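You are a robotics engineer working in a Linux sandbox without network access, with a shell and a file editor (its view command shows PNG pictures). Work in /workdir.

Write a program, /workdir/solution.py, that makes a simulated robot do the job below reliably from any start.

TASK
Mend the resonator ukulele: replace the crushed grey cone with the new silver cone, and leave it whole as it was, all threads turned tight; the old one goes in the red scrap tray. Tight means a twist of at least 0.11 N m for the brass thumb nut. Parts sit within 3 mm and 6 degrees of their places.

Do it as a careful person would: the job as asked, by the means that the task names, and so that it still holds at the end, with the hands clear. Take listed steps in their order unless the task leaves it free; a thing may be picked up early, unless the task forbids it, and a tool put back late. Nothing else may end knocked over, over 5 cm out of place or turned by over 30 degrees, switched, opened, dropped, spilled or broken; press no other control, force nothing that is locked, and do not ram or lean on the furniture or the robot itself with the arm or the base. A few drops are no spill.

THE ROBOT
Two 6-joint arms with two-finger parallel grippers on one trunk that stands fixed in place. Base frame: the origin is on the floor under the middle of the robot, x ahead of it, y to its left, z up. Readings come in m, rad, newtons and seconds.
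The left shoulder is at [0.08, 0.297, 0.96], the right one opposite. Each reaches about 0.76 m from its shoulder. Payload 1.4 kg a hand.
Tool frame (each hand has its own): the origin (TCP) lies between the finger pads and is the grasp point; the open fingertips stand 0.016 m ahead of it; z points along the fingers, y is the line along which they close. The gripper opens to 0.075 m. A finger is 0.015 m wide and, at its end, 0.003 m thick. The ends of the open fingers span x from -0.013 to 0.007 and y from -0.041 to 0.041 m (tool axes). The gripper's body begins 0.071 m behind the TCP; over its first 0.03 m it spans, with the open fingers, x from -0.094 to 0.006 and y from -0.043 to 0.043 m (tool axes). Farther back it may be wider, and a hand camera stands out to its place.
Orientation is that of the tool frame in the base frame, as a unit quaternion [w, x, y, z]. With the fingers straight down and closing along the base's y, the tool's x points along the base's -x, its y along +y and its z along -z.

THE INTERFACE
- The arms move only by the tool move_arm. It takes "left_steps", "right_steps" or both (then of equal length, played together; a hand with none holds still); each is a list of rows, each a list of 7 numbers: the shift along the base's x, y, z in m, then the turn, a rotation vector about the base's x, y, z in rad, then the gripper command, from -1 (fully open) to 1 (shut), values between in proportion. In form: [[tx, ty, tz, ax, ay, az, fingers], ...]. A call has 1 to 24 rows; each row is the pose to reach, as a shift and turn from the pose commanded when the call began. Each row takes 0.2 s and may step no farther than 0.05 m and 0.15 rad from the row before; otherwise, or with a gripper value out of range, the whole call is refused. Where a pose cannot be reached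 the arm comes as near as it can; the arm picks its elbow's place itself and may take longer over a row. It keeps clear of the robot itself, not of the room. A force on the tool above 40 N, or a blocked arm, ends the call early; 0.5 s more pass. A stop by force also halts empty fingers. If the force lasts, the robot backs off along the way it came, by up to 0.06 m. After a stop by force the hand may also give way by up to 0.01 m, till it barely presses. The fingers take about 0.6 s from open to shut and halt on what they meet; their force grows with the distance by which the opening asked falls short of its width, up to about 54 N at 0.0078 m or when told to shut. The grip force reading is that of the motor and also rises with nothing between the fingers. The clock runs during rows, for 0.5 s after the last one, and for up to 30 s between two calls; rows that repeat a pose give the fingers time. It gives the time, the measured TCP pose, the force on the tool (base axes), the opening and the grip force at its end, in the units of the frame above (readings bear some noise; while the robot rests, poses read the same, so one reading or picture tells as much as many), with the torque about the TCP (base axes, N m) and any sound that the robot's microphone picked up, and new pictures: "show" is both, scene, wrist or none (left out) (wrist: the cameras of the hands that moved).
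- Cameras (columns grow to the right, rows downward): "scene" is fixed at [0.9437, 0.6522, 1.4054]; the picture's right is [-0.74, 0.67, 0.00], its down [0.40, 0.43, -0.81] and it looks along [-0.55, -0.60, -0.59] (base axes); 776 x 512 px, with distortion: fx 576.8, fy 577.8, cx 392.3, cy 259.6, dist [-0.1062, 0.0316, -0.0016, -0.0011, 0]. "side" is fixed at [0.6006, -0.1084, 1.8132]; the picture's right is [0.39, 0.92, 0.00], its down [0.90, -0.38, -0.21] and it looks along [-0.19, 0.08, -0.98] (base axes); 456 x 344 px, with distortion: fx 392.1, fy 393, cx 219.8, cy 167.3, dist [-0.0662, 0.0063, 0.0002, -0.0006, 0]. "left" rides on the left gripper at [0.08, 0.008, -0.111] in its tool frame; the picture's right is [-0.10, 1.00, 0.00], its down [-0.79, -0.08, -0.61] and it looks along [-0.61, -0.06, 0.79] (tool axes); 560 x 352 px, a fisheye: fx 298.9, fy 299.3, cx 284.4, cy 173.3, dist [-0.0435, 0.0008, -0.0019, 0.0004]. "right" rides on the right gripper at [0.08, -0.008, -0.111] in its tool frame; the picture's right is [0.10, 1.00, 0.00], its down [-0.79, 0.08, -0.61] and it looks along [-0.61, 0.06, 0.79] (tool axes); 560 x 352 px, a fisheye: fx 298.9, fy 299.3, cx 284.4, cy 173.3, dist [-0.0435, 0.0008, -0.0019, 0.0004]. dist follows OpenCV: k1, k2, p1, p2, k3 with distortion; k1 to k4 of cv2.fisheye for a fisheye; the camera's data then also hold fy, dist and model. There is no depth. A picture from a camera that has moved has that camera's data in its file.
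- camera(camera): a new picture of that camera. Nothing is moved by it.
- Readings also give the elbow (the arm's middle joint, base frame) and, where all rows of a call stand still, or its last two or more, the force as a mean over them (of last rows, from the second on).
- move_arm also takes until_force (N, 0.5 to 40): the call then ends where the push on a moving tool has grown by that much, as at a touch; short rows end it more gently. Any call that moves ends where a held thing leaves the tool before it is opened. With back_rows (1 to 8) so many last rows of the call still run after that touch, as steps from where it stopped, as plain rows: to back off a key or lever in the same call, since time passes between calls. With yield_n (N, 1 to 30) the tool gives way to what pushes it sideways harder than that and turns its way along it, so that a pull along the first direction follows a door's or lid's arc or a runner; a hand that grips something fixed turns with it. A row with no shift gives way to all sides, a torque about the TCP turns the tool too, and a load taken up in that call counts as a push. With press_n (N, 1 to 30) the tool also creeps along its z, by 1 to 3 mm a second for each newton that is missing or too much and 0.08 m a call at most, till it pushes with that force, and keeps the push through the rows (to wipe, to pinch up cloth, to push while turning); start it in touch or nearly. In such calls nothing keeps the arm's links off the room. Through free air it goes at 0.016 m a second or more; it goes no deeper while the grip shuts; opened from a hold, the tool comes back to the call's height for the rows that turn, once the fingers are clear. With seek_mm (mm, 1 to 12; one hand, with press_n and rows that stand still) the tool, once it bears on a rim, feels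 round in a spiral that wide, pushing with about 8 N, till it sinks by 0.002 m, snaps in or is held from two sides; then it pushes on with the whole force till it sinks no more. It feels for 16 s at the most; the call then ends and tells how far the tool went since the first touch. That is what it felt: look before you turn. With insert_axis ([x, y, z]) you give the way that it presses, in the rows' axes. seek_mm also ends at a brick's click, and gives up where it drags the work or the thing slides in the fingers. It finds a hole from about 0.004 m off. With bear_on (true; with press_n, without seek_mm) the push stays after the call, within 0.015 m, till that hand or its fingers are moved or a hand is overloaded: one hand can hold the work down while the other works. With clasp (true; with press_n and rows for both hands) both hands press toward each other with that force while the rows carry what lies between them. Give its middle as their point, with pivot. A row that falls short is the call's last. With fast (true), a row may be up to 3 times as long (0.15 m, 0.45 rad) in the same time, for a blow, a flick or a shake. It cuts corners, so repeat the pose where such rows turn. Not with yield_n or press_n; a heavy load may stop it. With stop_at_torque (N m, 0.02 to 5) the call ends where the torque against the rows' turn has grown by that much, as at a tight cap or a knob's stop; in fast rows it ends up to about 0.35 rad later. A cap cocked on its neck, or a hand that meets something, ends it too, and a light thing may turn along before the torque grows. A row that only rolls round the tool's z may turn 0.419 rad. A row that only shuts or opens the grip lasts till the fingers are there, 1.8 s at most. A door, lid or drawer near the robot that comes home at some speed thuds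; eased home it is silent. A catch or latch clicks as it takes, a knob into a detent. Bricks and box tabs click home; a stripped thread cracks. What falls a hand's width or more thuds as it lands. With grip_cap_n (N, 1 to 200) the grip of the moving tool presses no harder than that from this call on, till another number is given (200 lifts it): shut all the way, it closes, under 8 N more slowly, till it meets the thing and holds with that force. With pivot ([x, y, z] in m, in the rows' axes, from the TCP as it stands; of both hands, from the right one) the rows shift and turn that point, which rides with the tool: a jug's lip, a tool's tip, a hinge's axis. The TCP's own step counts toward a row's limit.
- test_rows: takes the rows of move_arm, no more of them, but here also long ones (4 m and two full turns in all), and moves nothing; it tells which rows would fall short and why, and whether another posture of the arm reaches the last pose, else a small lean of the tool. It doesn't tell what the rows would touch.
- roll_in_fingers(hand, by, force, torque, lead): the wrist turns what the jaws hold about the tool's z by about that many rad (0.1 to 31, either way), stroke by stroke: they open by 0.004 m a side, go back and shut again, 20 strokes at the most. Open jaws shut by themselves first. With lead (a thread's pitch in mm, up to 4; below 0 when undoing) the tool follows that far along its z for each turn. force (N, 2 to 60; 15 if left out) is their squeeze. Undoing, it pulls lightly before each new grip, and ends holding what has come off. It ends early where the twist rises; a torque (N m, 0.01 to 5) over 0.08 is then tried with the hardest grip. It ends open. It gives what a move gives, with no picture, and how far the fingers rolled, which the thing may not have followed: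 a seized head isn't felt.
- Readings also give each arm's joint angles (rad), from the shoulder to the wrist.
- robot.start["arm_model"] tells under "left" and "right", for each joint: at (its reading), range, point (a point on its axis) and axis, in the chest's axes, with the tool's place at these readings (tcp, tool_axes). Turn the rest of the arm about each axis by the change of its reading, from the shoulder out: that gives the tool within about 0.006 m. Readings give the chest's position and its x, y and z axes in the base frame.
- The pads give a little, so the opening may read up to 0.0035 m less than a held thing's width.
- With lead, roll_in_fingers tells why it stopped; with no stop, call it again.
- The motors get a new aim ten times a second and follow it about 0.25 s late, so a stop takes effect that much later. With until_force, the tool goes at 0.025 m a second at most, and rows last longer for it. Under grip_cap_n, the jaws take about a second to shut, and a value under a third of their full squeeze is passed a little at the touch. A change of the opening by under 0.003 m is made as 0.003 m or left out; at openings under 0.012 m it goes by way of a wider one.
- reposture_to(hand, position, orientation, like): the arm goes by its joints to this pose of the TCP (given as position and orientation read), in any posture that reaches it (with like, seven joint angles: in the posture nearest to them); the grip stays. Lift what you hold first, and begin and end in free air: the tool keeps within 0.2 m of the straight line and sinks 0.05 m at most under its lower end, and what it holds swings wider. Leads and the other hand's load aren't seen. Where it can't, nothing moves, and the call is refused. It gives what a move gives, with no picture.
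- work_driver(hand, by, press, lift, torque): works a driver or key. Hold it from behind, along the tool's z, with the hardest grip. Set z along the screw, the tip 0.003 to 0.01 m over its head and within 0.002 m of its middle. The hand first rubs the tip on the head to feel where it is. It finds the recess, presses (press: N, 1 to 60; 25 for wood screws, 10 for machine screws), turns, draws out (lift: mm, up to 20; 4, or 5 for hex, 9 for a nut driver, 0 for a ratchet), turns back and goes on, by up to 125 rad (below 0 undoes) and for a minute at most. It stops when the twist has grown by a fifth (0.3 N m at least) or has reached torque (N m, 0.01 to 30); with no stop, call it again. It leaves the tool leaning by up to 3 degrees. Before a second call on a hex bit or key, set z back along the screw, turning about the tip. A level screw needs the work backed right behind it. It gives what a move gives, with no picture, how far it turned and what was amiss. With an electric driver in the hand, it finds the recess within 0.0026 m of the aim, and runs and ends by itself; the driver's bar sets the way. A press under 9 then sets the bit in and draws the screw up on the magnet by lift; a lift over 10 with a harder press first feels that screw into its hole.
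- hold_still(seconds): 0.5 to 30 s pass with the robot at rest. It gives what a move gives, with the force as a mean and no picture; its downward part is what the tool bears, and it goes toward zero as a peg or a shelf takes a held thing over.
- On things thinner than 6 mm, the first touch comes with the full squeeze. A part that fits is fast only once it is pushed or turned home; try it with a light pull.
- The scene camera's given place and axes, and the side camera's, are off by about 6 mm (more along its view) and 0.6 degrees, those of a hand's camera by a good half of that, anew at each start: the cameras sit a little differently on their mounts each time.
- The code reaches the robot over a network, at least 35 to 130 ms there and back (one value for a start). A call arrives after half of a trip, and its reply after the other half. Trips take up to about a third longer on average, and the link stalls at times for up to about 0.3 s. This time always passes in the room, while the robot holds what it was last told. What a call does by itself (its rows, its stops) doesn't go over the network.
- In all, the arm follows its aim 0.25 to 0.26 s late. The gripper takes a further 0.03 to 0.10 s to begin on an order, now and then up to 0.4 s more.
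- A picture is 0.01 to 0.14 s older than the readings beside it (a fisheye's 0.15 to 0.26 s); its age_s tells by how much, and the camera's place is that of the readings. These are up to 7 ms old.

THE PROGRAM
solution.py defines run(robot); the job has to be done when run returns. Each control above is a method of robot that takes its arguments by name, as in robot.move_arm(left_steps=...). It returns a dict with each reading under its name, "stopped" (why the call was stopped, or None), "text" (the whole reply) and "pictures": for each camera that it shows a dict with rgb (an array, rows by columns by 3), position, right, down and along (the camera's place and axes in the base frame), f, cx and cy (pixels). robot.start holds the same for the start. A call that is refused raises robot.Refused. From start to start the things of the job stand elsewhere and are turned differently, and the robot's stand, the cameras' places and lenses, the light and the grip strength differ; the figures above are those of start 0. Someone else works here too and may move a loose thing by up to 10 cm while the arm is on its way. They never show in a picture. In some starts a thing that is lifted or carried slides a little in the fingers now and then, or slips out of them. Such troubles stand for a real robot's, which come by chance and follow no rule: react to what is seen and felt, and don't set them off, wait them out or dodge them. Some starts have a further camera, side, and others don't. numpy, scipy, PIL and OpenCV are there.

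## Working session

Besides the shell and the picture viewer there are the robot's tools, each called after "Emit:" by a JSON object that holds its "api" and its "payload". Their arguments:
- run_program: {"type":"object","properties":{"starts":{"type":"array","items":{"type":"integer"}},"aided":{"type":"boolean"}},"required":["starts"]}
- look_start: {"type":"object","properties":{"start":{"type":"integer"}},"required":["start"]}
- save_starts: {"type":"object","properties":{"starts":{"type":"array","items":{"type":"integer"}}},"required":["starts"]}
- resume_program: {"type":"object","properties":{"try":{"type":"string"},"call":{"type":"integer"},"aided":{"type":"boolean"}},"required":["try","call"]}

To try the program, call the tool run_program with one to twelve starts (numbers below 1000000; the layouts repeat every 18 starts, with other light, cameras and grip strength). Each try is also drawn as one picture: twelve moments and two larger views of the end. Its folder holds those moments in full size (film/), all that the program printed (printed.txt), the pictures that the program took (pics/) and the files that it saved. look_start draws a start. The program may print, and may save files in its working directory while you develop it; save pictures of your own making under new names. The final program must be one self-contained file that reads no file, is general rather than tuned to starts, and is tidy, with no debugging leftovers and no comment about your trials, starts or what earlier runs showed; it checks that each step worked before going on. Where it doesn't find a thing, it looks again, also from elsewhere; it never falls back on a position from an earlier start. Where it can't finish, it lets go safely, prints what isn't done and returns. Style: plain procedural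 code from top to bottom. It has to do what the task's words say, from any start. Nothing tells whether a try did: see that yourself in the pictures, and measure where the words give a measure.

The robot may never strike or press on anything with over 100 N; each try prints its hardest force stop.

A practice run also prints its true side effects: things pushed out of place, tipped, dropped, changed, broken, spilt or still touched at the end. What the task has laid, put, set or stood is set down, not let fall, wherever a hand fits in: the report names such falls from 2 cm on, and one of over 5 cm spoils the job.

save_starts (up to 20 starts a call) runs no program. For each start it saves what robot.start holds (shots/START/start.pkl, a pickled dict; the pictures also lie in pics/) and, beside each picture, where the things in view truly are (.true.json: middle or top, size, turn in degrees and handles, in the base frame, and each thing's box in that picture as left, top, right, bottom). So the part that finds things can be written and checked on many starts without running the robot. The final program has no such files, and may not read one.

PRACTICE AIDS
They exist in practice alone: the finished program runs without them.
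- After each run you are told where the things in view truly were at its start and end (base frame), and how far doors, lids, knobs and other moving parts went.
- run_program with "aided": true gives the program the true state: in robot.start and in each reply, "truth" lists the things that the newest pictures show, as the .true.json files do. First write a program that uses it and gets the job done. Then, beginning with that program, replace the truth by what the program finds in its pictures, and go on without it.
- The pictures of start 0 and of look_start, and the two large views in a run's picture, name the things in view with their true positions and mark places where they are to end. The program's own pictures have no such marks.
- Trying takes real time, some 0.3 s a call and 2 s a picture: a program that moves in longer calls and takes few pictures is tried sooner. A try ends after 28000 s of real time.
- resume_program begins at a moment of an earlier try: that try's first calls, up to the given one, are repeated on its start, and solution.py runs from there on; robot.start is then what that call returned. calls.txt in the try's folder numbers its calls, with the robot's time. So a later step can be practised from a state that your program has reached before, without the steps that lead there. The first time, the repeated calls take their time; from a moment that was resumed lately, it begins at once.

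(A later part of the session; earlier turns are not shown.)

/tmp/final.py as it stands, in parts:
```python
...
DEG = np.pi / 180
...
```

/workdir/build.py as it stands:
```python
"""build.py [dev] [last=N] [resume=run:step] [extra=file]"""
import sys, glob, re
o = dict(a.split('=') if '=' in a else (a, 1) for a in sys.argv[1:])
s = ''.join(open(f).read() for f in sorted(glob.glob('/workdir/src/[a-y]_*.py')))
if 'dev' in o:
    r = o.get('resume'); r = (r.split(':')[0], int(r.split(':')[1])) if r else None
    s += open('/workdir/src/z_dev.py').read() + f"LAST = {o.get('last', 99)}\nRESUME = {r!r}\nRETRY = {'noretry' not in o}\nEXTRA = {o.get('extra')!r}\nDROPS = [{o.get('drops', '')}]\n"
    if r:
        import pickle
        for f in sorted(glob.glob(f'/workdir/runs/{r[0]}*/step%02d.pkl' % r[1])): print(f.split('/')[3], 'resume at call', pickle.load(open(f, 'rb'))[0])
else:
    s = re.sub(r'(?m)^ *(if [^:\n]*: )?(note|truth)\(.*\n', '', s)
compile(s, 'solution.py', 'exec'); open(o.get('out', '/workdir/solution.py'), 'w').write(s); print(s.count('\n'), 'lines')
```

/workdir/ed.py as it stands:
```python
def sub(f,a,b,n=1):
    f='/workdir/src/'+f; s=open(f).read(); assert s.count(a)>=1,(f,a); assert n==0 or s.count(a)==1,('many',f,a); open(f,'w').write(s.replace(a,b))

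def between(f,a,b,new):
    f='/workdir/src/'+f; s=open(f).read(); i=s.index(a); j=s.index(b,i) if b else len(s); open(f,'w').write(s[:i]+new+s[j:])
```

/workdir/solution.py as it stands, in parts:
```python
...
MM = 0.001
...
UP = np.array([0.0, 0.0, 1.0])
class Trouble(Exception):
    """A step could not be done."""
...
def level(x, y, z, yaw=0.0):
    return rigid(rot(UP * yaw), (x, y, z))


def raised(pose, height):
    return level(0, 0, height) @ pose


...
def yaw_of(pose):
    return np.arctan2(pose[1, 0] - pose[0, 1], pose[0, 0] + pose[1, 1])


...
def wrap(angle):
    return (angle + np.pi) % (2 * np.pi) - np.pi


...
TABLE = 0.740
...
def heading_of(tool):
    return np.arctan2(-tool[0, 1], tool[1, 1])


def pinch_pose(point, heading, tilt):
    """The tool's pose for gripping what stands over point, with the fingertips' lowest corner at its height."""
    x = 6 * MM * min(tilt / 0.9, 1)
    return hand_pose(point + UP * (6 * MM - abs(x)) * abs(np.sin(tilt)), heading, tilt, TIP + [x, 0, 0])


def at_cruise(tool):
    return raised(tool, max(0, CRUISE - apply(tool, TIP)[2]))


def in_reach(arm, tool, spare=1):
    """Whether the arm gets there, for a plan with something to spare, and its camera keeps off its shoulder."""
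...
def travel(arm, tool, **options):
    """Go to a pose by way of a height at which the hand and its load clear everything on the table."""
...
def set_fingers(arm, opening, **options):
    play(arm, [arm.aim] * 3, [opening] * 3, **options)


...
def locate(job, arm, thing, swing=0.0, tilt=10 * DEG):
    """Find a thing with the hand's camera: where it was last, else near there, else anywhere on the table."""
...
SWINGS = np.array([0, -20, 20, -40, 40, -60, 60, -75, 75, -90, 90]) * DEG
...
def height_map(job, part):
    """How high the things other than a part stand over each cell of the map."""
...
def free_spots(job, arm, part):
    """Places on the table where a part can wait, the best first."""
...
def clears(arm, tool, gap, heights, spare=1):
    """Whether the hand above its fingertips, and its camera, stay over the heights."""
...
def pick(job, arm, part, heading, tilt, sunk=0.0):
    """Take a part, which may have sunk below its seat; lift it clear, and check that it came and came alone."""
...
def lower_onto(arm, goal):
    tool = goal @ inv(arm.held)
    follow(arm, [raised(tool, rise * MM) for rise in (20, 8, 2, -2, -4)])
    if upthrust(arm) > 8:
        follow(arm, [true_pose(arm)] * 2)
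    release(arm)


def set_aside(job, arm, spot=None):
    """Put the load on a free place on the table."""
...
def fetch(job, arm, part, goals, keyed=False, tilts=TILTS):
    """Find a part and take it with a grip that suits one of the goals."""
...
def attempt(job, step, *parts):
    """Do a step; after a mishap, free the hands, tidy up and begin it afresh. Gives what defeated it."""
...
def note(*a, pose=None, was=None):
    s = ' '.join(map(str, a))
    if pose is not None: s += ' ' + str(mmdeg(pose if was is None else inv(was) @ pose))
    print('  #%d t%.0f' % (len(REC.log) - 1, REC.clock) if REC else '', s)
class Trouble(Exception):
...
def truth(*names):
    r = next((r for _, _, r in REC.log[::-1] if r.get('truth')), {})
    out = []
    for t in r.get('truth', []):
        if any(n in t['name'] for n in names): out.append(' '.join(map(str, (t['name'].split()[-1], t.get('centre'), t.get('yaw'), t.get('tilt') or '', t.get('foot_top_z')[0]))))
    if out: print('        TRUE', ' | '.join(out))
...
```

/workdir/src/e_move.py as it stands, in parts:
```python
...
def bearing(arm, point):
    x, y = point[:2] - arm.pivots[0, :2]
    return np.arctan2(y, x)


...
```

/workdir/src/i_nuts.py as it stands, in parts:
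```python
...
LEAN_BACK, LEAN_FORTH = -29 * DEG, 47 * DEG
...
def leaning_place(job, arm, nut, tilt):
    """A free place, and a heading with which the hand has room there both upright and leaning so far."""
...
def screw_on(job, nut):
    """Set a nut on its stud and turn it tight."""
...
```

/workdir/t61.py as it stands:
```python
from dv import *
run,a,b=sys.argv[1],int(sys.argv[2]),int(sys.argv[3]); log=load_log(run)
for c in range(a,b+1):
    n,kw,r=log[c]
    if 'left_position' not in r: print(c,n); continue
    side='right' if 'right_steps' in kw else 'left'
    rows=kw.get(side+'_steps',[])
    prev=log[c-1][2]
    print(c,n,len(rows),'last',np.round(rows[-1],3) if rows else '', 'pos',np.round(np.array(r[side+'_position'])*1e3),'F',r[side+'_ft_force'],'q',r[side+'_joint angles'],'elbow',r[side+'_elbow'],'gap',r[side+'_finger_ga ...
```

```bash
cd /workdir && cat > t70.py <<'EOF'
import dv, sys, pickle, time
from dv import *
dv.note=lambda *a,**k:None
for s in range(18):
    ds=[d for d in sorted(_g.glob('/workdir/runs/04[345]_start*')) if int(d.split('start')[1])%18==s] if False else [d for d in sorted(dv._g.glob('/workdir/runs/04[345]_start*')) if int(d.split('start')[1])%18==s]
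    if not ds: print(s,'none'); continue
    out=[]
    for k in (2,4,11):
        try: call,job=pickle.load(open(ds[0]+'/step%02d.pkl'%k,'rb'))
        except Exception as e: out.append('--'); continue
        nut=job.nuts[0] if k<11 else job.nuts[1]; arm=job.left; t=time.time(); r=[]
        for tilt in (LEAN_BACK,LEAN_FORTH):
            try:
                spot,h=leaning_place(job,arm,nut,tilt); r.append('%3.0f,%4.0f s%4.0f'%(spot[0,3]*1e3,spot[1,3]*1e3,(h-bearing(arm,spot[:3,3]))/DEG))
            except Trouble: r.append('     NONE     ')
        out.append(' / '.join(r)+' %.1fs'%(time.time()-t))
    print(s,' | '.join(out),flush=True)
EOF
python3 t70.py
```

```text
0 418, 376 s  90 / 418, 376 s   0 0.2s | 418, 376 s  90 / 418, 376 s   0 0.1s | 422, 372 s  75 / 422, 372 s   0 0.2s
1 374, 432 s -90 / 378, 416 s  60 0.2s | 374, 432 s -90 / 378, 416 s  60 0.2s | 510, 396 s  90 / 506, 412 s -40 0.2s
2 422, 352 s -60 / 422, 352 s -40 0.1s | 422, 352 s -60 / 422, 352 s -40 0.1s | 390, 256 s  60 / 390, 256 s   0 0.1s
3 410, 368 s -90 / 406, 336 s  40 0.2s | 410, 368 s -60 / 406, 336 s  40 0.2s | 314,   0 s -75 / 314,   0 s   0 0.1s
4 358, 328 s  90 / 374, 328 s   0 0.1s | 358, 328 s  90 / 374, 328 s   0 0.1s | 366, 328 s  40 / 342, -44 s   0 0.2s
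5 370, 388 s  60 / 370, 388 s   0 0.1s | 370, 388 s  60 / 370, 388 s   0 0.1s | 374, -36 s -90 / 346, -44 s   0 0.2s
6 390, 256 s  60 / 370, 336 s -40 0.2s | 390, 256 s  60 / 426, 396 s  60 0.2s | 386, 352 s -60 / 386, 352 s   0 0.2s
7 406, 248 s -90 / 406, 248 s  40 0.2s | 410, 252 s -90 / 410, 252 s  40 0.2s | 382, 164 s -60 / 382, 164 s -60 0.2s
8 466, 416 s -90 / 494, 384 s  40 0.2s | 466, 416 s -90 / 494, 384 s  40 0.2s | 322,   8 s -90 / 338, -12 s   0 0.2s
9 358, 248 s  90 / 358, 264 s  40 0.2s | 358, 248 s  90 / 358, 264 s  40 0.2s | 498, 272 s  90 / 514, 332 s   0 0.2s
10 422, 356 s -60 / 422, 356 s -90 0.1s | 394, 268 s  60 / 414, 324 s  20 0.2s | 510, 148 s  90 / 510, 148 s -60 0.2s
11 318, 492 s -90 / 370, 476 s -40 0.3s | 318, 492 s -90 / 370, 476 s -40 0.3s | 274,  72 s -40 / 274,  72 s -40 0.1s
12 358, 352 s -40 / 382, 416 s  60 0.2s | 358, 352 s -40 / 382, 416 s  60 0.2s | 350, -28 s -90 / 350, -28 s   0 0.1s
13 414, 216 s  75 / 498, 428 s  40 0.2s | 414, 216 s  75 / 498, 428 s  40 0.2s | 410, 220 s  75 / 390, 340 s  20 0.2s
14 370, 332 s  90 / 386, 332 s   0 0.1s | 370, 332 s  90 / 386, 332 s   0 0.1s | 358,  76 s -90 / 366, -44 s  40 0.2s
15 362, 264 s  75 / 390, 336 s   0 0.2s | 362, 264 s  60 / 390, 336 s   0 0.2s | 518, 260 s  90 / 394, 336 s   0 0.2s
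16 386, 196 s  60 / 386, 196 s  60 0.2s | 386, 192 s  60 / 386, 192 s  60 0.2s | 382,  40 s -90 / 382,  40 s -40 0.2s
17 346, 396 s -40 / 346, 396 s  60 0.1s | 346, 396 s -40 / 346, 396 s  60 0.1s | 514, 224 s  90 / 346, 396 s   0 0.2s
```

```bash
cd /workdir && cat > e48.py <<'EOF'
from ed import *
between('i_nuts.py', 'def leaning_place(', 'def screw_on(', '''def can_lean(arm, point, heading, tilts, heights):
    """Whether the hand has room to hold a nut that is on the table at point, with each of some tilts."""
    tools = (pinch_pose(point + UP * 2 * MM, heading, tilt) for tilt in tilts)
    return all(clears(arm, tool, 0.04, heights) and in_reach(arm, tool, 0.7) and in_reach(arm, at_cruise(tool), 0.5)
               for tool in tools)


def leaning_place(job, arm, *tilts):
    """A free place for the nut in the hand, and a heading with which the hand can lean there by all the tilts."""
    heights = height_map(job, arm.load)
    for spot in free_spots(job, arm, arm.load):
        for heading in bearing(arm, spot[:3, 3]) + SWINGS:
            if can_lean(arm, spot[:3, 3], heading, tilts, heights):
                return spot, heading
    raise Trouble('there is no room to turn a thumb nut over')


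def turn_over(job, arm):
    """Tip the nut in the hand over on the table, a quarter turn at a time, till it stands on a face again."""
    nut = arm.load
    spot, heading = leaning_place(job, arm, 0 if nut.period else LEAN_BACK, np.arccos(-arm.held[2, 2]))
    set_aside(job, arm, spot @ level(0, 0, 0, heading - heading_of(spot @ inv(arm.held))))
    for _ in range(3):
        if nut.period:
            heading += wrap(2 * (yaw_of(nut.pose) - heading) - np.pi) / 2
            if not can_lean(arm, nut.pose[:3, 3], heading, [0], height_map(job, nut)):
                break
        pick(job, arm, nut, heading, 0 if nut.period else LEAN_BACK)
        spot, heading = leaning_place(job, arm, LEAN_FORTH, 0)
        tool = pinch_pose(spot[:3, 3] + UP * 2 * MM, heading, LEAN_FORTH)
        travel(arm, raised(tool, 20 * MM))
        lower_onto(arm, tool @ arm.held)
        nut.astray = True
        locate(job, arm, nut)
        nut.astray = False
        if not nut.period:
            return
    raise Trouble('a thumb nut does not stand up')


''')
EOF
python3 e48.py && cat > x_tumble.py <<'EOF'
arm, nut = job.left, job.nuts[0]
rng = np.random.default_rng(int(job.robot.start['pictures']['left']['f'] * 1e4) % 2**31)
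def true_tilt():
    r = next(r for _, _, r in job.robot.log[::-1] if r.get('truth'))
    ts = [t for t in r['truth'] if 'thumb' in t['name'] and t['centre'][2] < 0.76]
    return ts[0]['tilt'] if ts else None
def drop(job):
    if not globals().get('done'):
        globals()['done'] = True
        spot, heading = leaning_place(job, SimpleNamespace(**{**vars(arm), 'load': nut}), LEAN_BACK, 10 * DEG)
        if norm((spot - nut.pose)[:2, 3]) > 0.004 or not can_lean(arm, nut.pose[:3, 3], heading, [LEAN_BACK], height_map(job, nut)):
            fetch(job, arm, nut, lambda: free_spots(job, arm, nut))
            spot, heading = leaning_place(job, arm, LEAN_BACK, np.arccos(-arm.held[2, 2]))
            set_aside(job, arm, spot @ level(0, 0, 0, heading - heading_of(spot @ inv(arm.held))))
        pick(job, arm, nut, heading, LEAN_BACK)
        spot, heading = leaning_place(job, arm, LEAN_FORTH, 0)
        tool = pinch_pose(np.r_[spot[:2, 3], TABLE + 22 * MM], heading + rng.uniform(-0.3, 0.3), 54 * DEG)
        travel(arm, tool)
        set_fingers(arm, 0.03)
        note('DROPPED on its side')
        raise Trouble('dropped')
print('STEP 20 drop', len(job.robot.log))
print('END drop', attempt(job, drop), true_tilt(), len(job.robot.log))
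if nut.period == 0 and not nut.astray:
    print('STEP 22 screw')
    print('END screw', attempt(job, screw_on, nut), len(job.robot.log))
    truth('nut')
EOF
python3 build.py dev last=1 extra=x_tumble.py && python3 -c "import ast;ast.parse(open('solution.py').read())"
```

```text
1883 lines
```

Emit:
{"api": "run_program", "payload": {"starts": [0,1,3,4,5,6,7,8,11,13], "aided": true}}

```text
start 0: the program ran to its end; ended at 1217 s after 509 calls; force stops 0; side effects: none; picture: runs/047_start0/film.png
truly, at the start (base frame, m): teal resonator ukulele body middle [0.509, 0.166, 0.774], turned -92.0 degrees; new silver cone middle [0.528, 0.403, 0.758], turned -91.0 degrees; round wooden bridge middle [0.51, 0.203, 0.813], turned -92.0 degrees; silver cover plate middle [0.51, 0.203, 0.813], turned -92.0 degrees; brass thumb nut middle [0.513, 0.288, 0.805], turned -92.0 degrees; brass thumb nut middle [0.573, 0.146, 0.805], turned -92.0 degrees; brass thumb nut middle [0.443, 0.151, 0.805], turned -92.0 degrees; crushed grey cone middle [0.51, 0.203, 0.792], turned -92.0 degrees; scrap top [0.479, -0.241, 0.744], turned -90.0 degrees; red scrap tray middle [0.479, -0.241, 0.754], turned -90.0 degrees
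truly, at the end (base frame, m): teal resonator ukulele body middle [0.51, 0.166, 0.774], turned -93.0 degrees; new silver cone middle [0.528, 0.403, 0.758], turned -91.0 degrees; round wooden bridge middle [0.511, 0.204, 0.813], turned -93.0 degrees; silver cover plate middle [0.511, 0.203, 0.813], turned -93.0 degrees; brass thumb nut middle [0.515, 0.288, 0.805], turned 67.0 degrees; brass thumb nut middle [0.574, 0.146, 0.805], turned -92.0 degrees; brass thumb nut middle [0.444, 0.152, 0.805], turned -92.0 degrees; crushed grey cone middle [0.511, 0.203, 0.792], turned -93.0 degrees; scrap top [0.479, -0.241, 0.744], turned -90.0 degrees; polishing cloth middle [0.694, 0.48, 0.76], its own corners [[0.703, 0.44, 0.741], [0.768, 0.5, 0.741], [0.715, 0.421, 0.765], [0.572, 0.514, 0.741]], 22% lying open; red scrap tray middle [0.479, -0.241, 0.754], turned -90.0 degrees; wax tin middle [0.89, 0.443, 0.76], turned -90.0 degrees; steel pole piece middle [0.634, -0.441, 0.759], turned -90.0 degrees; steel pole piece middle [0.634, -0.475, 0.759], turned -90.0 degrees; steel pole piece middle [0.634, -0.509, 0.759], turned -90.0 degrees; steel pole piece middle [0.634, -0.543, 0.759], turned -90.0 degrees
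END call 67 t 205.1 real 513
END drop None 180 106
  #247 t609 TROUBLE the place for the thumb nut is taken
  #433 t1021 TROUBLE a thumb nut does not turn tight
END screw None 510

start 1: the program ran to its end; ended at 1834 s after 803 calls; force stops 2, the hardest at 40 N; side effects: none; picture: runs/047_start1/film.png
truly, at the start (base frame, m): teal resonator ukulele body middle [0.485, 0.203, 0.774], turned -64.0 degrees; new silver cone middle [0.229, 0.313, 0.759], turned -42.0 degrees; round wooden bridge middle [0.468, 0.237, 0.813], turned -64.0 degrees; silver cover plate middle [0.468, 0.236, 0.813], turned -64.0 degrees; brass thumb nut middle [0.431, 0.313, 0.805], turned -64.0 degrees; brass thumb nut middle [0.55, 0.216, 0.805], turned -64.0 degrees; brass thumb nut middle [0.433, 0.159, 0.805], turned -64.0 degrees; crushed grey cone middle [0.468, 0.236, 0.792], turned -64.0 degrees; scrap top [0.603, -0.118, 0.744], turned -41.0 degrees; polishing cloth middle [0.293, 0.477, 0.76], its own corners [[0.328, 0.454, 0.741], [0.331, 0.543, 0.741], [0.35, 0.45, 0.765], [0.182, 0.414, 0.741]], 22% lying open; wax tin middle [0.458, 0.589, 0.76], turned -45.0 degrees; white spray cap middle [0.398, 0.649, 0.759], turned -45.0 degrees; red scrap tray middle [0.603, -0.118, 0.754], turned -41.0 degrees; lemon oil middle [0.521, 0.645, 0.778], turned -45.0 degrees; black tone knob middle [0.117, 0.643, 0.756], turned -45.0 degrees; knurled cap nut middle [0.163, 0.686, 0.754], turned -45.0 degrees
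truly, at the end (base frame, m): teal resonator ukulele body middle [0.485, 0.202, 0.774], turned -64.0 degrees; new silver cone middle [0.229, 0.313, 0.759], turned -42.0 degrees; round wooden bridge middle [0.469, 0.236, 0.813], turned -64.0 degrees; silver cover plate middle [0.469, 0.236, 0.813], turned -64.0 degrees; brass thumb nut middle [0.372, 0.431, 0.744], turned 82.0 degrees; brass thumb nut middle [0.551, 0.215, 0.805], turned -64.0 degrees; brass thumb nut middle [0.434, 0.159, 0.805], turned -64.0 degrees; crushed grey cone middle [0.469, 0.236, 0.792], turned -64.0 degrees; scrap top [0.603, -0.118, 0.744], turned -41.0 degrees; polishing cloth middle [0.293, 0.477, 0.76], its own corners [[0.328, 0.454, 0.741], [0.331, 0.543, 0.741], [0.35, 0.45, 0.765], [0.182, 0.414, 0.741]], 22% lying open; black tone knob middle [0.117, 0.643, 0.756], turned -45.0 degrees; white spray cap middle [0.398, 0.649, 0.759], turned -45.0 degrees; wax tin middle [0.458, 0.589, 0.76], turned -45.0 degrees; knurled cap nut middle [0.163, 0.686, 0.754], turned -45.0 degrees; knurled cap nut middle [0.205, 0.728, 0.754], turned -45.0 degrees; gold volume knob middle [0.076, 0.684, 0.756], turned -45.0 degrees
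END call 66 t 205.8 real 515
END drop None 179 115
  #116 t311 TROUBLE the thumb nut is no longer where it was
  #287 t693 TROUBLE the fingers missed the thumb nut
  #454 t1052 TROUBLE the fingers missed the thumb nut
  #639 t1483 TROUBLE stopped in row 4 (left hand): the force on the tool passed its limit at 40 N (the readings are from after the stop); the commande
  #799 t1827 TROUBLE stopped in row 4 (left hand): the force on the tool passed its limit at 40 N (the readings are from after the stop); the commande
END screw stopped in row 4 (left hand): the force on the tool passed its limit at 40 N (the readings are from after the stop); the commanded pose is n

start 3: the program ran to its end; ended at 423 s after 157 calls; force stops 0; side effects: none; picture: runs/047_start3/film.png
truly, at the start (base frame, m): teal resonator ukulele body middle [0.456, 0.108, 0.774], turned -81.0 degrees; new silver cone middle [0.311, 0.375, 0.758], turned -96.0 degrees; round wooden bridge middle [0.45, 0.145, 0.813], turned -81.0 degrees; silver cover plate middle [0.45, 0.145, 0.813], turned -81.0 degrees; brass thumb nut middle [0.437, 0.229, 0.805], turned -81.0 degrees; brass thumb nut middle [0.523, 0.101, 0.805], turned -81.0 degrees; brass thumb nut middle [0.394, 0.082, 0.805], turned -81.0 degrees; crushed grey cone middle [0.45, 0.145, 0.792], turned -81.0 degrees; scrap top [0.32, -0.267, 0.744], turned -82.0 degrees; red scrap tray middle [0.32, -0.267, 0.754], turned -82.0 degrees; brass baseplate middle [0.5, -0.202, 0.747], turned -90.0 degrees; polishing cloth middle [0.544, 0.43, 0.76], its own corners [[0.553, 0.39, 0.741], [0.618, 0.45, 0.741], [0.565, 0.371, 0.765], [0.422, 0.464, 0.741]], 22% lying open; wound coil middle [0.585, -0.192, 0.746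], turned -90.0 degrees
truly, at the end (base frame, m): teal resonator ukulele body middle [0.455, 0.108, 0.774], turned -81.0 degrees; new silver cone middle [0.311, 0.375, 0.758], turned -96.0 degrees; round wooden bridge middle [0.449, 0.145, 0.813], turned -81.0 degrees; silver cover plate middle [0.45, 0.145, 0.813], turned -81.0 degrees; brass thumb nut middle [0.436, 0.229, 0.805], turned -91.0 degrees; brass thumb nut middle [0.522, 0.101, 0.805], turned -81.0 degrees; brass thumb nut middle [0.394, 0.081, 0.805], turned -81.0 degrees; crushed grey cone middle [0.45, 0.145, 0.792], turned -81.0 degrees; scrap top [0.32, -0.267, 0.744], turned -82.0 degrees; polishing cloth middle [0.544, 0.43, 0.76], its own corners [[0.553, 0.39, 0.741], [0.618, 0.45, 0.741], [0.565, 0.371, 0.765], [0.422, 0.464, 0.741]], 22% lying open; red scrap tray middle [0.32, -0.267, 0.754], turned -82.0 degrees; steel pole piece middle [0.484, -0.491, 0.759], turned -90.0 degrees; steel pole piece middle [0.484, -0.525, 0.759], turned -90.0 degrees; steel pole piece middle [0.484, -0.559, 0.759], turned -90.0 degrees; steel pole piece middle [0.52, -0.491, 0.759], turned -90.0 degrees; steel pole piece middle [0.484, -0.593, 0.759], turned -90.0 degrees
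END call 67 t 206.8 real 547
  #82 t232 TROUBLE the fingers missed the thumb nut
END drop None 0 99
END screw None 158

start 4: the program ran to its end; ended at 914 s after 378 calls; force stops 0; side effects: none; picture: runs/047_start4/film.png
truly, at the start (base frame, m): teal resonator ukulele body middle [0.451, 0.112, 0.774], turned -98.0 degrees; new silver cone middle [0.49, 0.363, 0.759], turned -90.0 degrees; round wooden bridge middle [0.456, 0.149, 0.813], turned -98.0 degrees; silver cover plate middle [0.456, 0.149, 0.813], turned -98.0 degrees; brass thumb nut middle [0.468, 0.234, 0.805], turned -98.0 degrees; brass thumb nut middle [0.513, 0.086, 0.805], turned -98.0 degrees; brass thumb nut middle [0.384, 0.104, 0.805], turned -98.0 degrees; crushed grey cone middle [0.456, 0.149, 0.792], turned -98.0 degrees; scrap top [0.424, -0.226, 0.744], turned -80.0 degrees; red scrap tray middle [0.424, -0.226, 0.754], turned -80.0 degrees; brass baseplate middle [0.6, -0.202, 0.747], turned -90.0 degrees
truly, at the end (base frame, m): teal resonator ukulele body middle [0.452, 0.112, 0.774], turned -98.0 degrees; new silver cone middle [0.49, 0.363, 0.759], turned -90.0 degrees; round wooden bridge middle [0.457, 0.149, 0.813], turned -98.0 degrees; silver cover plate middle [0.457, 0.149, 0.813], turned -98.0 degrees; brass thumb nut middle [0.469, 0.233, 0.805], turned -162.0 degrees; brass thumb nut middle [0.514, 0.086, 0.805], turned -98.0 degrees; brass thumb nut middle [0.385, 0.104, 0.805], turned -98.0 degrees; crushed grey cone middle [0.457, 0.149, 0.792], turned -98.0 degrees; scrap top [0.424, -0.226, 0.744], turned -80.0 degrees; polishing cloth middle [0.644, 0.43, 0.76], its own corners [[0.653, 0.39, 0.741], [0.718, 0.45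, 0.741], [0.665, 0.371, 0.765], [0.522, 0.464, 0.741]], 22% lying open; red scrap tray middle [0.424, -0.226, 0.754], turned -80.0 degrees; steel pole piece middle [0.584, -0.491, 0.759], turned -90.0 degrees; steel pole piece middle [0.584, -0.525, 0.759], turned -90.0 degrees; steel pole piece middle [0.584, -0.559, 0.759], turned -90.0 degrees; steel pole piece middle [0.584, -0.593, 0.759], turned -90.0 degrees; pole block middle [0.602, -0.542, 0.747], turned -90.0 degrees
END call 67 t 210.3 real 552
END drop None 180 118
  #286 t691 TROUBLE a thumb nut does not turn tight
  #304 t738 TROUBLE the thumb nut is no longer where it was
END screw None 379

start 5: the program ran to its end; ended at 499 s after 177 calls; force stops 0; side effects: none; picture: runs/047_start5/film.png
truly, at the start (base frame, m): teal resonator ukulele body middle [0.48, 0.099, 0.774], turned -120.0 degrees; new silver cone middle [0.49, 0.363, 0.759], turned -90.0 degrees; round wooden bridge middle [0.499, 0.131, 0.813], turned -120.0 degrees; silver cover plate middle [0.499, 0.131, 0.813], turned -120.0 degrees; brass thumb nut middle [0.541, 0.205, 0.805], turned -120.0 degrees; brass thumb nut middle [0.527, 0.051, 0.805], turned -120.0 degrees; brass thumb nut middle [0.415, 0.117, 0.805], turned -120.0 degrees; crushed grey cone middle [0.499, 0.131, 0.792], turned -120.0 degrees; scrap top [0.44, -0.285, 0.744], turned -87.0 degrees; red scrap tray middle [0.44, -0.285, 0.754], turned -87.0 degrees; polishing cloth middle [0.644, 0.43, 0.76], its own corners [[0.653, 0.39, 0.741], [0.718, 0.45, 0.741], [0.666, 0.371, 0.765], [0.522, 0.464, 0.741]], 22% lying open; brass baseplate middle [0.6, -0.202, 0.747], turned -90.0 degrees
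truly, at the end (base frame, m): teal resonator ukulele body middle [0.48, 0.099, 0.774], turned -120.0 degrees; new silver cone middle [0.49, 0.363, 0.759], turned -90.0 degrees; round wooden bridge middle [0.499, 0.131, 0.813], turned -120.0 degrees; silver cover plate middle [0.499, 0.131, 0.813], turned -120.0 degrees; brass thumb nut middle [0.542, 0.204, 0.805], turned -170.0 degrees; brass thumb nut middle [0.528, 0.051, 0.805], turned -120.0 degrees; brass thumb nut middle [0.415, 0.117, 0.805], turned -120.0 degrees; crushed grey cone middle [0.499, 0.131, 0.792], turned -120.0 degrees; scrap top [0.44, -0.285, 0.744], turned -87.0 degrees; polishing cloth middle [0.644, 0.43, 0.76], its own corners [[0.653, 0.39, 0.741], [0.718, 0.45, 0.741], [0.666, 0.371, 0.765], [0.522, 0.464, 0.741]], 22% lying open; red scrap tray middle [0.44, -0.285, 0.754], turned -87.0 degrees; wax tin middle [0.84, 0.392, 0.76], turned -90.0 degrees; steel pole piece middle [0.584, -0.491, 0.759], turned -90.0 degrees; steel pole piece middle [0.584, -0.525, 0.759], turned -90.0 degrees; steel pole piece middle [0.584, -0.559, 0.759], turned -90.0 degrees; steel pole piece middle [0.584, -0.593, 0.759], turned -90.0 degrees
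END call 67 t 211.5 real 502
END drop None 0 117
END screw None 178

start 6: the program ran to its end; ended at 453 s after 165 calls; force stops 1, the hardest at 57 N; side effects: none; picture: runs/047_start6/film.png
truly, at the start (base frame, m): teal resonator ukulele body middle [0.422, 0.066, 0.774], turned -60.0 degrees; new silver cone middle [0.267, 0.285, 0.759], turned -45.0 degrees; round wooden bridge middle [0.403, 0.098, 0.813], turned -60.0 degrees; silver cover plate middle [0.403, 0.098, 0.813], turned -60.0 degrees; brass thumb nut middle [0.36, 0.172, 0.805], turned -60.0 degrees; brass thumb nut middle [0.487, 0.084, 0.805], turned -60.0 degrees; brass thumb nut middle [0.375, 0.018, 0.805], turned -60.0 degrees; crushed grey cone middle [0.403, 0.098, 0.792], turned -60.0 degrees; scrap top [0.629, -0.155, 0.744], turned -58.0 degrees; polishing cloth middle [0.329, 0.441, 0.76], its own corners [[0.363, 0.419, 0.741], [0.367, 0.508, 0.741], [0.385, 0.414, 0.765], [0.218, 0.379, 0.741]], 22% lying open; red scrap tray middle [0.629, -0.155, 0.754], turned -58.0 degrees; wax tin middle [0.493, 0.553, 0.76], turned -45.0 degrees; white spray cap middle [0.433, 0.613, 0.759], turned -45.0 degrees
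truly, at the end (base frame, m): teal resonator ukulele body middle [0.422, 0.067, 0.774], turned -60.0 degrees; new silver cone middle [0.267, 0.285, 0.759], turned -45.0 degrees; round wooden bridge middle [0.403, 0.099, 0.813], turned -60.0 degrees; silver cover plate middle [0.403, 0.099, 0.813], turned -60.0 degrees; brass thumb nut middle [0.36, 0.172, 0.805], turned 22.0 degrees; brass thumb nut middle [0.487, 0.084, 0.805], turned -60.0 degrees; brass thumb nut middle [0.375, 0.019, 0.805], turned -60.0 degrees; crushed grey cone middle [0.403, 0.099, 0.792], turned -60.0 degrees; scrap top [0.629, -0.155, 0.744], turned -58.0 degrees; polishing cloth middle [0.329, 0.441, 0.76], its own corners [[0.363, 0.419, 0.741], [0.367, 0.508, 0.741], [0.385, 0.414, 0.765], [0.218, 0.379, 0.741]], 22% lying open; wax tin middle [0.493, 0.553, 0.76], turned -45.0 degrees; red scrap tray middle [0.629, -0.155, 0.754], turned -58.0 degrees
END call 66 t 208.8 real 519
  #72 t222 TROUBLE stopped in row 19 (left hand): the force on the tool passed its limit at 57 N (the readings are from after the stop); the commanded
END drop None 0 107
END screw None 166

start 7: the program ran to its end; ended at 876 s after 350 calls; force stops 0; side effects: none; picture: runs/047_start7/film.png
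truly, at the start (base frame, m): teal resonator ukulele body middle [0.556, 0.111, 0.774], turned -89.0 degrees; new silver cone middle [0.463, 0.346, 0.758], turned -93.0 degrees; round wooden bridge middle [0.556, 0.149, 0.813], turned -89.0 degrees; silver cover plate middle [0.556, 0.149, 0.813], turned -89.0 degrees; brass thumb nut middle [0.555, 0.234, 0.805], turned -89.0 degrees; brass thumb nut middle [0.621, 0.095, 0.805], turned -89.0 degrees; brass thumb nut middle [0.491, 0.094, 0.805], turned -89.0 degrees; crushed grey cone middle [0.556, 0.149, 0.792], turned -89.0 degrees; scrap top [0.416, -0.256, 0.744], turned -97.0 degrees; red scrap tray middle [0.416, -0.256, 0.754], turned -97.0 degrees; brass baseplate middle [0.6, -0.202, 0.747], turned -90.0 degrees
truly, at the end (base frame, m): teal resonator ukulele body middle [0.557, 0.112, 0.774], turned -90.0 degrees; new silver cone middle [0.463, 0.346, 0.758], turned -93.0 degrees; round wooden bridge middle [0.556, 0.149, 0.813], turned -90.0 degrees; silver cover plate middle [0.556, 0.149, 0.813], turned -90.0 degrees; brass thumb nut middle [0.556, 0.234, 0.805], turned -123.0 degrees; brass thumb nut middle [0.622, 0.095, 0.805], turned -90.0 degrees; brass thumb nut middle [0.491, 0.095, 0.805], turned -90.0 degrees; crushed grey cone middle [0.556, 0.149, 0.792], turned -90.0 degrees; scrap top [0.416, -0.256, 0.744], turned -97.0 degrees; polishing cloth middle [0.644, 0.43, 0.76], its own corners [[0.653, 0.39, 0.741], [0.718, 0.45, 0.741], [0.665, 0.371, 0.765], [0.522, 0.464, 0.741]], 22% lying open; red scrap tray middle [0.416, -0.256, 0.754], turned -97.0 degrees; wax tin middle [0.84, 0.393, 0.76], turned -90.0 degrees; steel pole piece middle [0.584, -0.491, 0.759], turned -90.0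 degrees; steel pole piece middle [0.584, -0.525, 0.759], turned -90.0 degrees; white spray cap middle [0.84, 0.478, 0.759], turned -90.0 degrees; steel pole piece middle [0.584, -0.559, 0.759], turned -90.0 degrees
END call 66 t 204.2 real 540
END drop None 180 105
  #275 t681 TROUBLE a thumb nut does not turn tight
END screw None 351

start 8: the program ran to its end; ended at 421 s after 159 calls; force stops 0; side effects: none; picture: runs/047_start8/film.png
truly, at the start (base frame, m): teal resonator ukulele body middle [0.455, 0.149, 0.774], turned -126.0 degrees; new silver cone middle [0.34, 0.413, 0.759], turned -90.0 degrees; round wooden bridge middle [0.477, 0.179, 0.813], turned -126.0 degrees; silver cover plate middle [0.477, 0.179, 0.813], turned -126.0 degrees; brass thumb nut middle [0.526, 0.248, 0.805], turned -126.0 degrees; brass thumb nut middle [0.497, 0.097, 0.805], turned -126.0 degrees; brass thumb nut middle [0.392, 0.173, 0.805], turned -126.0 degrees; crushed grey cone middle [0.477, 0.179, 0.792], turned -126.0 degrees; scrap top [0.278, -0.208, 0.744], turned -78.0 degrees; red scrap tray middle [0.278, -0.208, 0.754], turned -78.0 degrees; brass baseplate middle [0.45, -0.152, 0.747], turned -90.0 degrees; wound coil middle [0.535, -0.142, 0.746], turned -90.0 degrees; polishing cloth middle [0.494, 0.48, 0.76], its own corners [[0.503, 0.44, 0.741], [0.568, 0.5, 0.741], [0.515, 0.421, 0.765], [0.372, 0.514, 0.741]], 22% lying open; wound coil middle [0.593, -0.142, 0.746], turned -90.0 degrees
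truly, at the end (base frame, m): teal resonator ukulele body middle [0.455, 0.149, 0.774], turned -126.0 degrees; new silver cone middle [0.34, 0.413, 0.759], turned -90.0 degrees; round wooden bridge middle [0.477, 0.179, 0.813], turned -126.0 degrees; silver cover plate middle [0.477, 0.179, 0.813], turned -126.0 degrees; brass thumb nut middle [0.528, 0.248, 0.805], turned 179.0 degrees; brass thumb nut middle [0.497, 0.097, 0.805], turned -126.0 degrees; brass thumb nut middle [0.393, 0.174, 0.805], turned -126.0 degrees; crushed grey cone middle [0.477, 0.179, 0.792], turned -126.0 degrees; scrap top [0.278, -0.208, 0.744], turned -78.0 degrees; polishing cloth middle [0.494, 0.48, 0.76], its own corners [[0.503, 0.44, 0.741], [0.568, 0.5, 0.741], [0.515, 0.421, 0.765], [0.372, 0.514, 0.741]], 22% lying open; steel pole piece middle [0.434, -0.441, 0.759], turned -90.0 degrees; steel pole piece middle [0.434, -0.475, 0.759], turned -90.0 degrees; steel pole piece middle [0.434, -0.509, 0.759], turned -90.0 degrees; wax tin middle [0.69, 0.443, 0.76], turned -90.0 degrees; steel pole piece middle [0.434, -0.543, 0.759], turned -90.0 degrees; pole block middle [0.452, -0.492, 0.747], turned -90.0 degrees
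END call 72 t 209.7 real 589
  #79 t224 TROUBLE the place for the thumb nut is taken
END drop None 0 100
END screw None 160

start 11: the program ran to its end; ended at 427 s after 165 calls; force stops 0; side effects: none; picture: runs/047_start11/film.png
truly, at the start (base frame, m): teal resonator ukulele body middle [0.446, 0.107, 0.774], turned -107.0 degrees; new silver cone middle [0.39, 0.363, 0.759], turned -90.0 degrees; round wooden bridge middle [0.457, 0.143, 0.813], turned -107.0 degrees; silver cover plate middle [0.457, 0.143, 0.813], turned -107.0 degrees; brass thumb nut middle [0.482, 0.224, 0.805], turned -107.0 degrees; brass thumb nut middle [0.503, 0.072, 0.805], turned -107.0 degrees; brass thumb nut middle [0.379, 0.11, 0.805], turned -107.0 degrees; crushed grey cone middle [0.457, 0.143, 0.792], turned -107.0 degrees; scrap top [0.345, -0.211, 0.744], turned -90.0 degrees; red scrap tray middle [0.345, -0.211, 0.754], turned -90.0 degrees; brass baseplate middle [0.5, -0.202, 0.747], turned -90.0 degrees; polishing cloth middle [0.544, 0.43, 0.76], its own corners [[0.553, 0.39, 0.741], [0.618, 0.45, 0.741], [0.566, 0.371, 0.765], [0.422, 0.464, 0.741]], 22% lying open; wound coil middle [0.585, -0.193, 0.746], turned -90.0 degrees
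truly, at the end (base frame, m): teal resonator ukulele body middle [0.446, 0.107, 0.774], turned -107.0 degrees; new silver cone middle [0.39, 0.363, 0.759], turned -90.0 degrees; round wooden bridge middle [0.457, 0.143, 0.813], turned -107.0 degrees; silver cover plate middle [0.457, 0.143, 0.813], turned -107.0 degrees; brass thumb nut middle [0.481, 0.225, 0.805], turned 42.0 degrees; brass thumb nut middle [0.503, 0.072, 0.805], turned -107.0 degrees; brass thumb nut middle [0.379, 0.11, 0.805], turned -107.0 degrees; crushed grey cone middle [0.457, 0.143, 0.792], turned -107.0 degrees; scrap top [0.345, -0.211, 0.744], turned -90.0 degrees; polishing cloth middle [0.544, 0.43, 0.76], its own corners [[0.553, 0.39, 0.741], [0.618, 0.45, 0.741], [0.566, 0.371, 0.765], [0.422, 0.464, 0.741]], 22% lying open; steel pole piece middle [0.484, -0.491, 0.759], turned -90.0 degrees; steel pole piece middle [0.484, -0.525, 0.759], turned -90.0 degrees; steel pole piece middle [0.484, -0.559, 0.759], turned -90.0 degrees; red scrap tray middle [0.345, -0.211, 0.754], turned -90.0 degrees; steel pole piece middle [0.52, -0.491, 0.759], turned -90.0 degrees; wax tin middle [0.74, 0.392, 0.76], turned -90.0 degrees
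END call 66 t 198.8 real 520
  #76 t217 TROUBLE the thumb nut does not lie where it was put
END drop None 0 108
END screw None 166

start 13: the program ran to its end; ended at 531 s after 206 calls; force stops 0; side effects: none; picture: runs/047_start13/film.png
truly, at the start (base frame, m): teal resonator ukulele body middle [0.484, 0.053, 0.774], turned -54.0 degrees; new silver cone middle [0.324, 0.266, 0.758], turned -46.0 degrees; round wooden bridge middle [0.462, 0.083, 0.813], turned -54.0 degrees; silver cover plate middle [0.462, 0.083, 0.813], turned -54.0 degrees; brass thumb nut middle [0.413, 0.152, 0.805], turned -54.0 degrees; brass thumb nut middle [0.547, 0.077, 0.805], turned -54.0 degrees; brass thumb nut middle [0.441, 0.001, 0.805], turned -54.0 degrees; crushed grey cone middle [0.462, 0.083, 0.792], turned -54.0 degrees; scrap top [0.757, -0.21, 0.744], turned -35.0 degrees; polishing cloth middle [0.399, 0.441, 0.76], its own corners [[0.434, 0.419, 0.741], [0.437, 0.508, 0.741], [0.456, 0.414, 0.765], [0.289, 0.379, 0.741]], 22% lying open
truly, at the end (base frame, m): teal resonator ukulele body middle [0.484, 0.053, 0.774], turned -54.0 degrees; new silver cone middle [0.324, 0.266, 0.758], turned -46.0 degrees; round wooden bridge middle [0.461, 0.084, 0.813], turned -54.0 degrees; silver cover plate middle [0.461, 0.084, 0.813], turned -54.0 degrees; brass thumb nut middle [0.412, 0.153, 0.805], turned -5.0 degrees; brass thumb nut middle [0.546, 0.077, 0.805], turned -54.0 degrees; brass thumb nut middle [0.441, 0.001, 0.805], turned -54.0 degrees; crushed grey cone middle [0.461, 0.084, 0.792], turned -54.0 degrees; scrap top [0.757, -0.21, 0.744], turned -35.0 degrees; polishing cloth middle [0.399, 0.441, 0.76], its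 own corners [[0.434, 0.419, 0.741], [0.437, 0.508, 0.741], [0.456, 0.414, 0.765], [0.289, 0.379, 0.741]], 22% lying open; wax tin middle [0.564, 0.553, 0.76], turned -45.0 degrees
END call 67 t 208.1 real 544
END drop None 0 130
  #131 t349 TROUBLE the thumb nut is no longer where it was
END screw None 207
```

```bash
cd /workdir; grep -v "TRUE\|  ease\| eased\|tighten\|OFF\|spun\|sight body\|held " runs/047_start1/notes.txt | sed -n '/STEP 20/,$p' | cut -c1-150 | awk 'NR<75'; echo; python3 t61.py 047_start6 66 74 | cut -c1-200; sed -n '/STEP 20/,$p' runs/047_start6/notes.txt | head -14 | cut -c1-200
```

```text
STEP 20 drop 67
  #66 t206 grip left thumb nut swing 0 tilt 10 spare 1 [486. 412. 740.   0.   0.   0.]
  #67 t208 sight thumb nut 0.82 36 [ 1.1 -0.3  0.2 -0.  -0.  -0. ]
  #67 t208 grip left thumb nut swing 0 tilt 10 spare 1 [486. 412. 740.   0.   0.   0.]
  #68 t210 sight thumb nut 0.89 39 [-0.6  1.5  0.2 -0.1  0.  -0. ]
  #71 t213 shut thumb nut 0.0148 38.2 [ 0.6 -0.1  0.3 -0.2  0.3  0.3]
  #73 t220 spot thumb nut 57 of 57 green 57
  #76 t224 sight thumb nut 0.98 43 [ 0.2 -1.2  0.  -0.  -0.1 -0. ]
  #77 t226 sight thumb nut 0.89 39 [-0.   0.6  0.1 -0.1  0.  -0. ]
  #80 t230 shut thumb nut 0.0148 38.1 [ 0.6 -0.   0.3  0.   0.4 -0. ]
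  #84 t239 DROPPED on its side
  #84 t239 raised: dropped
  #84 t239 TROUBLE dropped
  #91 t255 back in seat 0.0 [-0.  0.  0.  0.  0. -0.]
  #91 t255 askew thumb nut 0 2.8 [460.  439.4 740.1  -5.7  -1.    0. ]
  #91 t255 grip left thumb nut swing 0 tilt 10 spare 1 [462. 440. 740.   0.   0.   0.]
  #92 t263 sight thumb nut 0.93 41 [-0.1 -1.6  0.3  0.4 -0.8  0. ]
  #95 t266 shut thumb nut 0.0145 34.8 [ 0.8  0.3  1.  -0.1 -0.2  0.2]
  #99 t273 spot thumb nut 57 of 57 green 57
  #102 t279 sight thumb nut 0.86 38 [ 1.  -0.9  0.4 -0.1 -0.  -0. ]
  #113 t303 sight new cone 0.67 101 [ 0.4  0.5 -0.2  0.5  0.1 -0. ]
  #114 t306 grip left cover plate swing 35 tilt 10 spare 1 [306.  92. 740.   0.   0.   0.]
END drop None 179 115
STEP 22 screw
  #114 t306 swing 10 -116 112
  #114 t306 grip left thumb nut swing 0 tilt 10 spare 1 [437.2 312.9 804.8  -0.2   0.1 -64. ]
  #115 t309 sight thumb nut 0.82 36 [-1.7  0.4  0.2 -0.   0.  -0. ]
  #115 t309 grip left thumb nut swing 0 tilt 10 spare 1 [437.2 312.9 804.8  -0.2   0.1 -64. ]
  #116 t311 sight thumb nut 0.0 0 [0. 0. 0. 0. 0. 0.]
  #116 t311 raised: the thumb nut is no longer where it was
  #116 t311 TROUBLE the thumb nut is no longer where it was
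  #131 t340 sight new cone 0.68 102 [-0.2 -0.2  0.1  0.3  0.1  0. ]
  #132 t342 grip left cover plate swing 34 tilt 10 spare 1 [306.  92. 740.   0.   0.   0.]
  #132 t342 swing 10 -116 112
  #132 t342 grip left thumb nut swing 0 tilt 10 spare 1 [437.3 313.6 805.   -0.1   0.1 -64.1]
  #133 t346 sight thumb nut 0.86 38 [57.2 -7.9  0.1 -0.  -0.  -0. ]
  #133 t346 grip left thumb nut swing -40 tilt 15 spare 1 [437.3 313.6 805.   -0.1   0.1 -64.1]
  #134 t348 sight thumb nut 0.7 31 [ 0.7  1.   0.3 -0.1 -0.  -0. ]
  #137 t352 shut thumb nut 0.0142 35.5 [-0.9  0.   1.3 -0.  -0.   0. ]
  #157 t416 nut height 0.73 32 1.3
  #160 t423 ease 0.0151 [-0.8, 0.2, -0.4] [-0.8  0.1 -1.  -0.1 -0.2 -0. ]
  #165 t440 ease 0.0151 [-0.9, -0.2, 0.3] [-0.2  0.1 -1.  -0.1 -0.2 -0. ]
  #170 t457 ease 0.0142 [-0.7, 0.2, 0.1] [-0.9 -0.1 -0.8  0.1 -0.2  0.4]
  #226 t589 nut height 0.73 32 2.0
  #271 t670 nut height 0.7 31 2.0
  #276 t676 shut thumb nut 0.0142 41.7 [-0.1  0.1  0.9  0.  -0.2 -0.3]
  #277 t677 lifted [  0.5   0.6   9.2   0.1   0.6 155.7]
  #278 t682 spot thumb nut 57 of 57 green 57
  #282 t687 sight thumb nut 0.95 42 [ 0.  -1.3  0.1 -0.  -0.  -0. ]
  #283 t688 sight thumb nut 0.95 42 [ 0.2  1.4  0.1 -0.1  0.  -0. ]
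  #287 t693 shut thumb nut 0.0084 0.1 [ 7.6 -1.3 -5.5  0.2  1.5  0.1]
  #287 t693 raised: the fingers missed the thumb nut
  #287 t693 TROUBLE the fingers missed the thumb nut
  #302 t724 sight new cone 0.67 101 [ 0.4 -0.  -0.1  0.3  0.1 -0. ]
  #303 t727 grip left cover plate swing 35 tilt 10 spare 1 [306.  92. 740.   0.   0.   0.]
  #303 t727 swing 10 -116 112
  #303 t727 grip left thumb nut swing 0 tilt 10 spare 1 [437.7 313.  805.2  -0.1   0.2 -64.1]
  #304 t730 sight thumb nut 0.77 34 [ 0.5 -1.3  0.1  0.  -0.  -0. ]
  #304 t730 grip left thumb nut swing 0 tilt 10 spare 1 [437.7 313.  805.2  -0.1   0.2 -64.1]
  #305 t732 sight thumb nut 0.86 38 [-1.6 -0.4  0.2 -0.  -0.1 -0. ]
  #308 t735 shut thumb nut 0.0142 41.1 [ 0.4  0.1  1.3 -0.2 -0.1  0.2]
  #323 t771 nut height 0.66 29 1.4
  #326 t779 ease 0.0151 [0.6, -0.2, -0.2] [ 0.1  0.3  1.3 -0.2 -0.1  0.1]
  #331 t796 ease 0.0148 [0.9, 1.0, 0.9] [ 0.5  0.7  0.1  0.  -0.2  0.3]
  #336 t814 ease 0.0145 [-0.8, 0.4, -0.2] [-0.   0.   0.6 -0.3 -0.1  0.3]
  #392 t946 nut height 0.68 30 1.9
  #437 t1028 nut height 0.77 34 2.1
  #441 t1032 shut thumb nut 0.0148 41.1 [-0.3 -0.1  1.6 -0.  -0.3 -0.4]
  #442 t1034 lifted [ -0.2  -0.1   8.3  -0.1   0.6 155.6]
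  #443 t1038 spot thumb nut 57 of 57 green 57
  #447 t1044 sight thumb nut 0.98 43 [ 0.2 -0.1  0.  -0.1 -0.  -0. ]
  #448 t1045 sight thumb nut 0.98 43 [-0.1  1.  -0.1 -0.1 -0.  -0. ]
  #454 t1052 shut thumb nut 0.0075 0.1 [ 7.7 -0.2 -5.6 -0.1  1.5 -0.7]
  #454 t1052 raised: the fingers missed the thumb nut

66 move_arm 5 last [ 0.    -0.     0.035 -0.    -0.     0.     0.253] pos [378. 251. 787.] F [0.7, 0.4, -0.1] q [0.162, 0.459, 0.0, 2.068, 0.454, 1.587, -0.014] elbow [0.1951, 0.2781, 1.1972] gap 0.02
67 move_arm 10 last [ 0.    -0.    -0.007 -0.055  0.151  1.045  0.253] pos [380. 253. 782.] F [-0.1, 0.7, 0.9] q [0.052, 0.55, 0.0, 1.962, 0.639, 1.597, 0.913] elbow [0.218, 0.292, 1.185] gap 0.028
68 move_arm 4 last [ 0.     0.004 -0.024 -0.394  0.327  0.005  0.253] pos [381. 257. 757.] F [-0.7, -0.3, 1.6] q [-0.113, 0.949, 0.0, 1.56, 1.011, 1.25, 0.696] elbow [0.2932, 0.3269, 1.1141] gap 0.028
69 move_arm 2 last [-0.001 -0.001 -0.    -0.01   0.01  -0.008  0.253] pos [381. 255. 757.] F [-1.4, 0.6, 1.7] q [-0.11, 0.967, 0.0, 1.536, 1.037, 1.246, 0.688] elbow [0.2962, 0.3259, 1.1099] gap 0.028
70 move_arm 3 last [0.    0.    0.    0.    0.    0.    0.787] pos [380. 255. 757.] F [1.0, 0.6, 1.6] q [-0.11, 0.967, 0.0, 1.539, 1.037, 1.244, 0.684] elbow [0.2962, 0.3259, 1.1099] gap 0.0145
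71 move_arm 5 last [ 0.001  0.001  0.015  0.01  -0.01   0.008  0.787] pos [379. 256. 771.] F [2.2, -0.3, -0.6] q [-0.115, 0.925, 0.0, 1.552, 1.063, 1.244, 0.684] elbow [0.2889, 0.3258, 1.119] gap 0.01
72 move_arm 19 last [ 0.002  0.085  0.007  1.426 -0.457  0.604  0.787] pos [377. 340. 805.] F [1.7, 0.7, 5.7] q [0.192, 0.639, 0.0, 1.88, 1.021, 2.429, 2.007] elbow [0.234, 0.2661, 1.1719] gap 0.0145
73 move_arm 20 last [ 0.004 -0.086 -0.001 -1.404  0.415 -0.601  0.787] pos [383. 257. 806.] F [-1.1, 0.5, 0.6] q [-0.115, 0.845, 0.0, 1.536, 1.143, 1.246, 0.696] elbow [0.276, 0.3249, 1.1352] gap 0.01
74 move_arm 5 last [-0.    -0.    -0.049 -0.     0.     0.     0.787] pos [383. 256. 757.] F [0.0, -0.1, 3.8] q [-0.113, 0.962, 0.0, 1.539, 1.025, 1.246, 0.695] elbow [0.295, 0.327, 1.111] gap 0.0145
STEP 20 drop 67
  #67 t212 sight thumb nut 1.0 44 [ 0.4  1.4 -0.3 -0.  -0.1 -0. ]
  #70 t215 shut thumb nut 0.0145 36.3 [ 0.6 -0.3  0.4 -0.4  0.4  0.1]
        TRUE nut [0.378, 0.252, 0.758] 84.0  0.754 | nut [0.487, 0.084, 0.805] -59.0  0.8 | nut [0.375, 0.018, 0.805] -59.0  0.8
  #71 t217 held thumb nut 0.3 13 [-0.1  1.7  0.  -0.  -0.   0. ]
  #72 t222 REPLY stopped in row 19 (left hand): the force on the tool passed its limit at 57 N (the readings are from after the stop); the commanded pose is now the measured one ['stopped in row 19 (l
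  #72 t222 raised: stopped in row 19 (left hand): the force on the tool passed its limit at 57 N (the readings are from after the stop); the commanded pose is now the measured one
  #72 t222 TROUBLE stopped in row 19 (left hand): the force on the tool passed its limit at 57 N (the readings are from after the stop); the commanded pose is now the measured one
  #73 t227 held thumb nut 0.39 17 [ 0.2  3.6  0.   0.2 -0.1  0. ]
  #73 t227 spot thumb nut 18 of 57 green 16
        TRUE nut [0.383, 0.253, 0.744] 84.0  0.74 | nut [0.487, 0.084, 0.805] -59.0  0.8 | nut [0.375, 0.018, 0.805] -59.0  0.8
  #76 t231 sight thumb nut 0.39 17 [-0.9  4.2  0.1  0.1 -0.  -0. ]
  #76 t231 raised: the thumb nut does not lie where it was put
  #83 t247 back in seat 0.07 [ 0.  0.  0. -0. -0. -0.]
```

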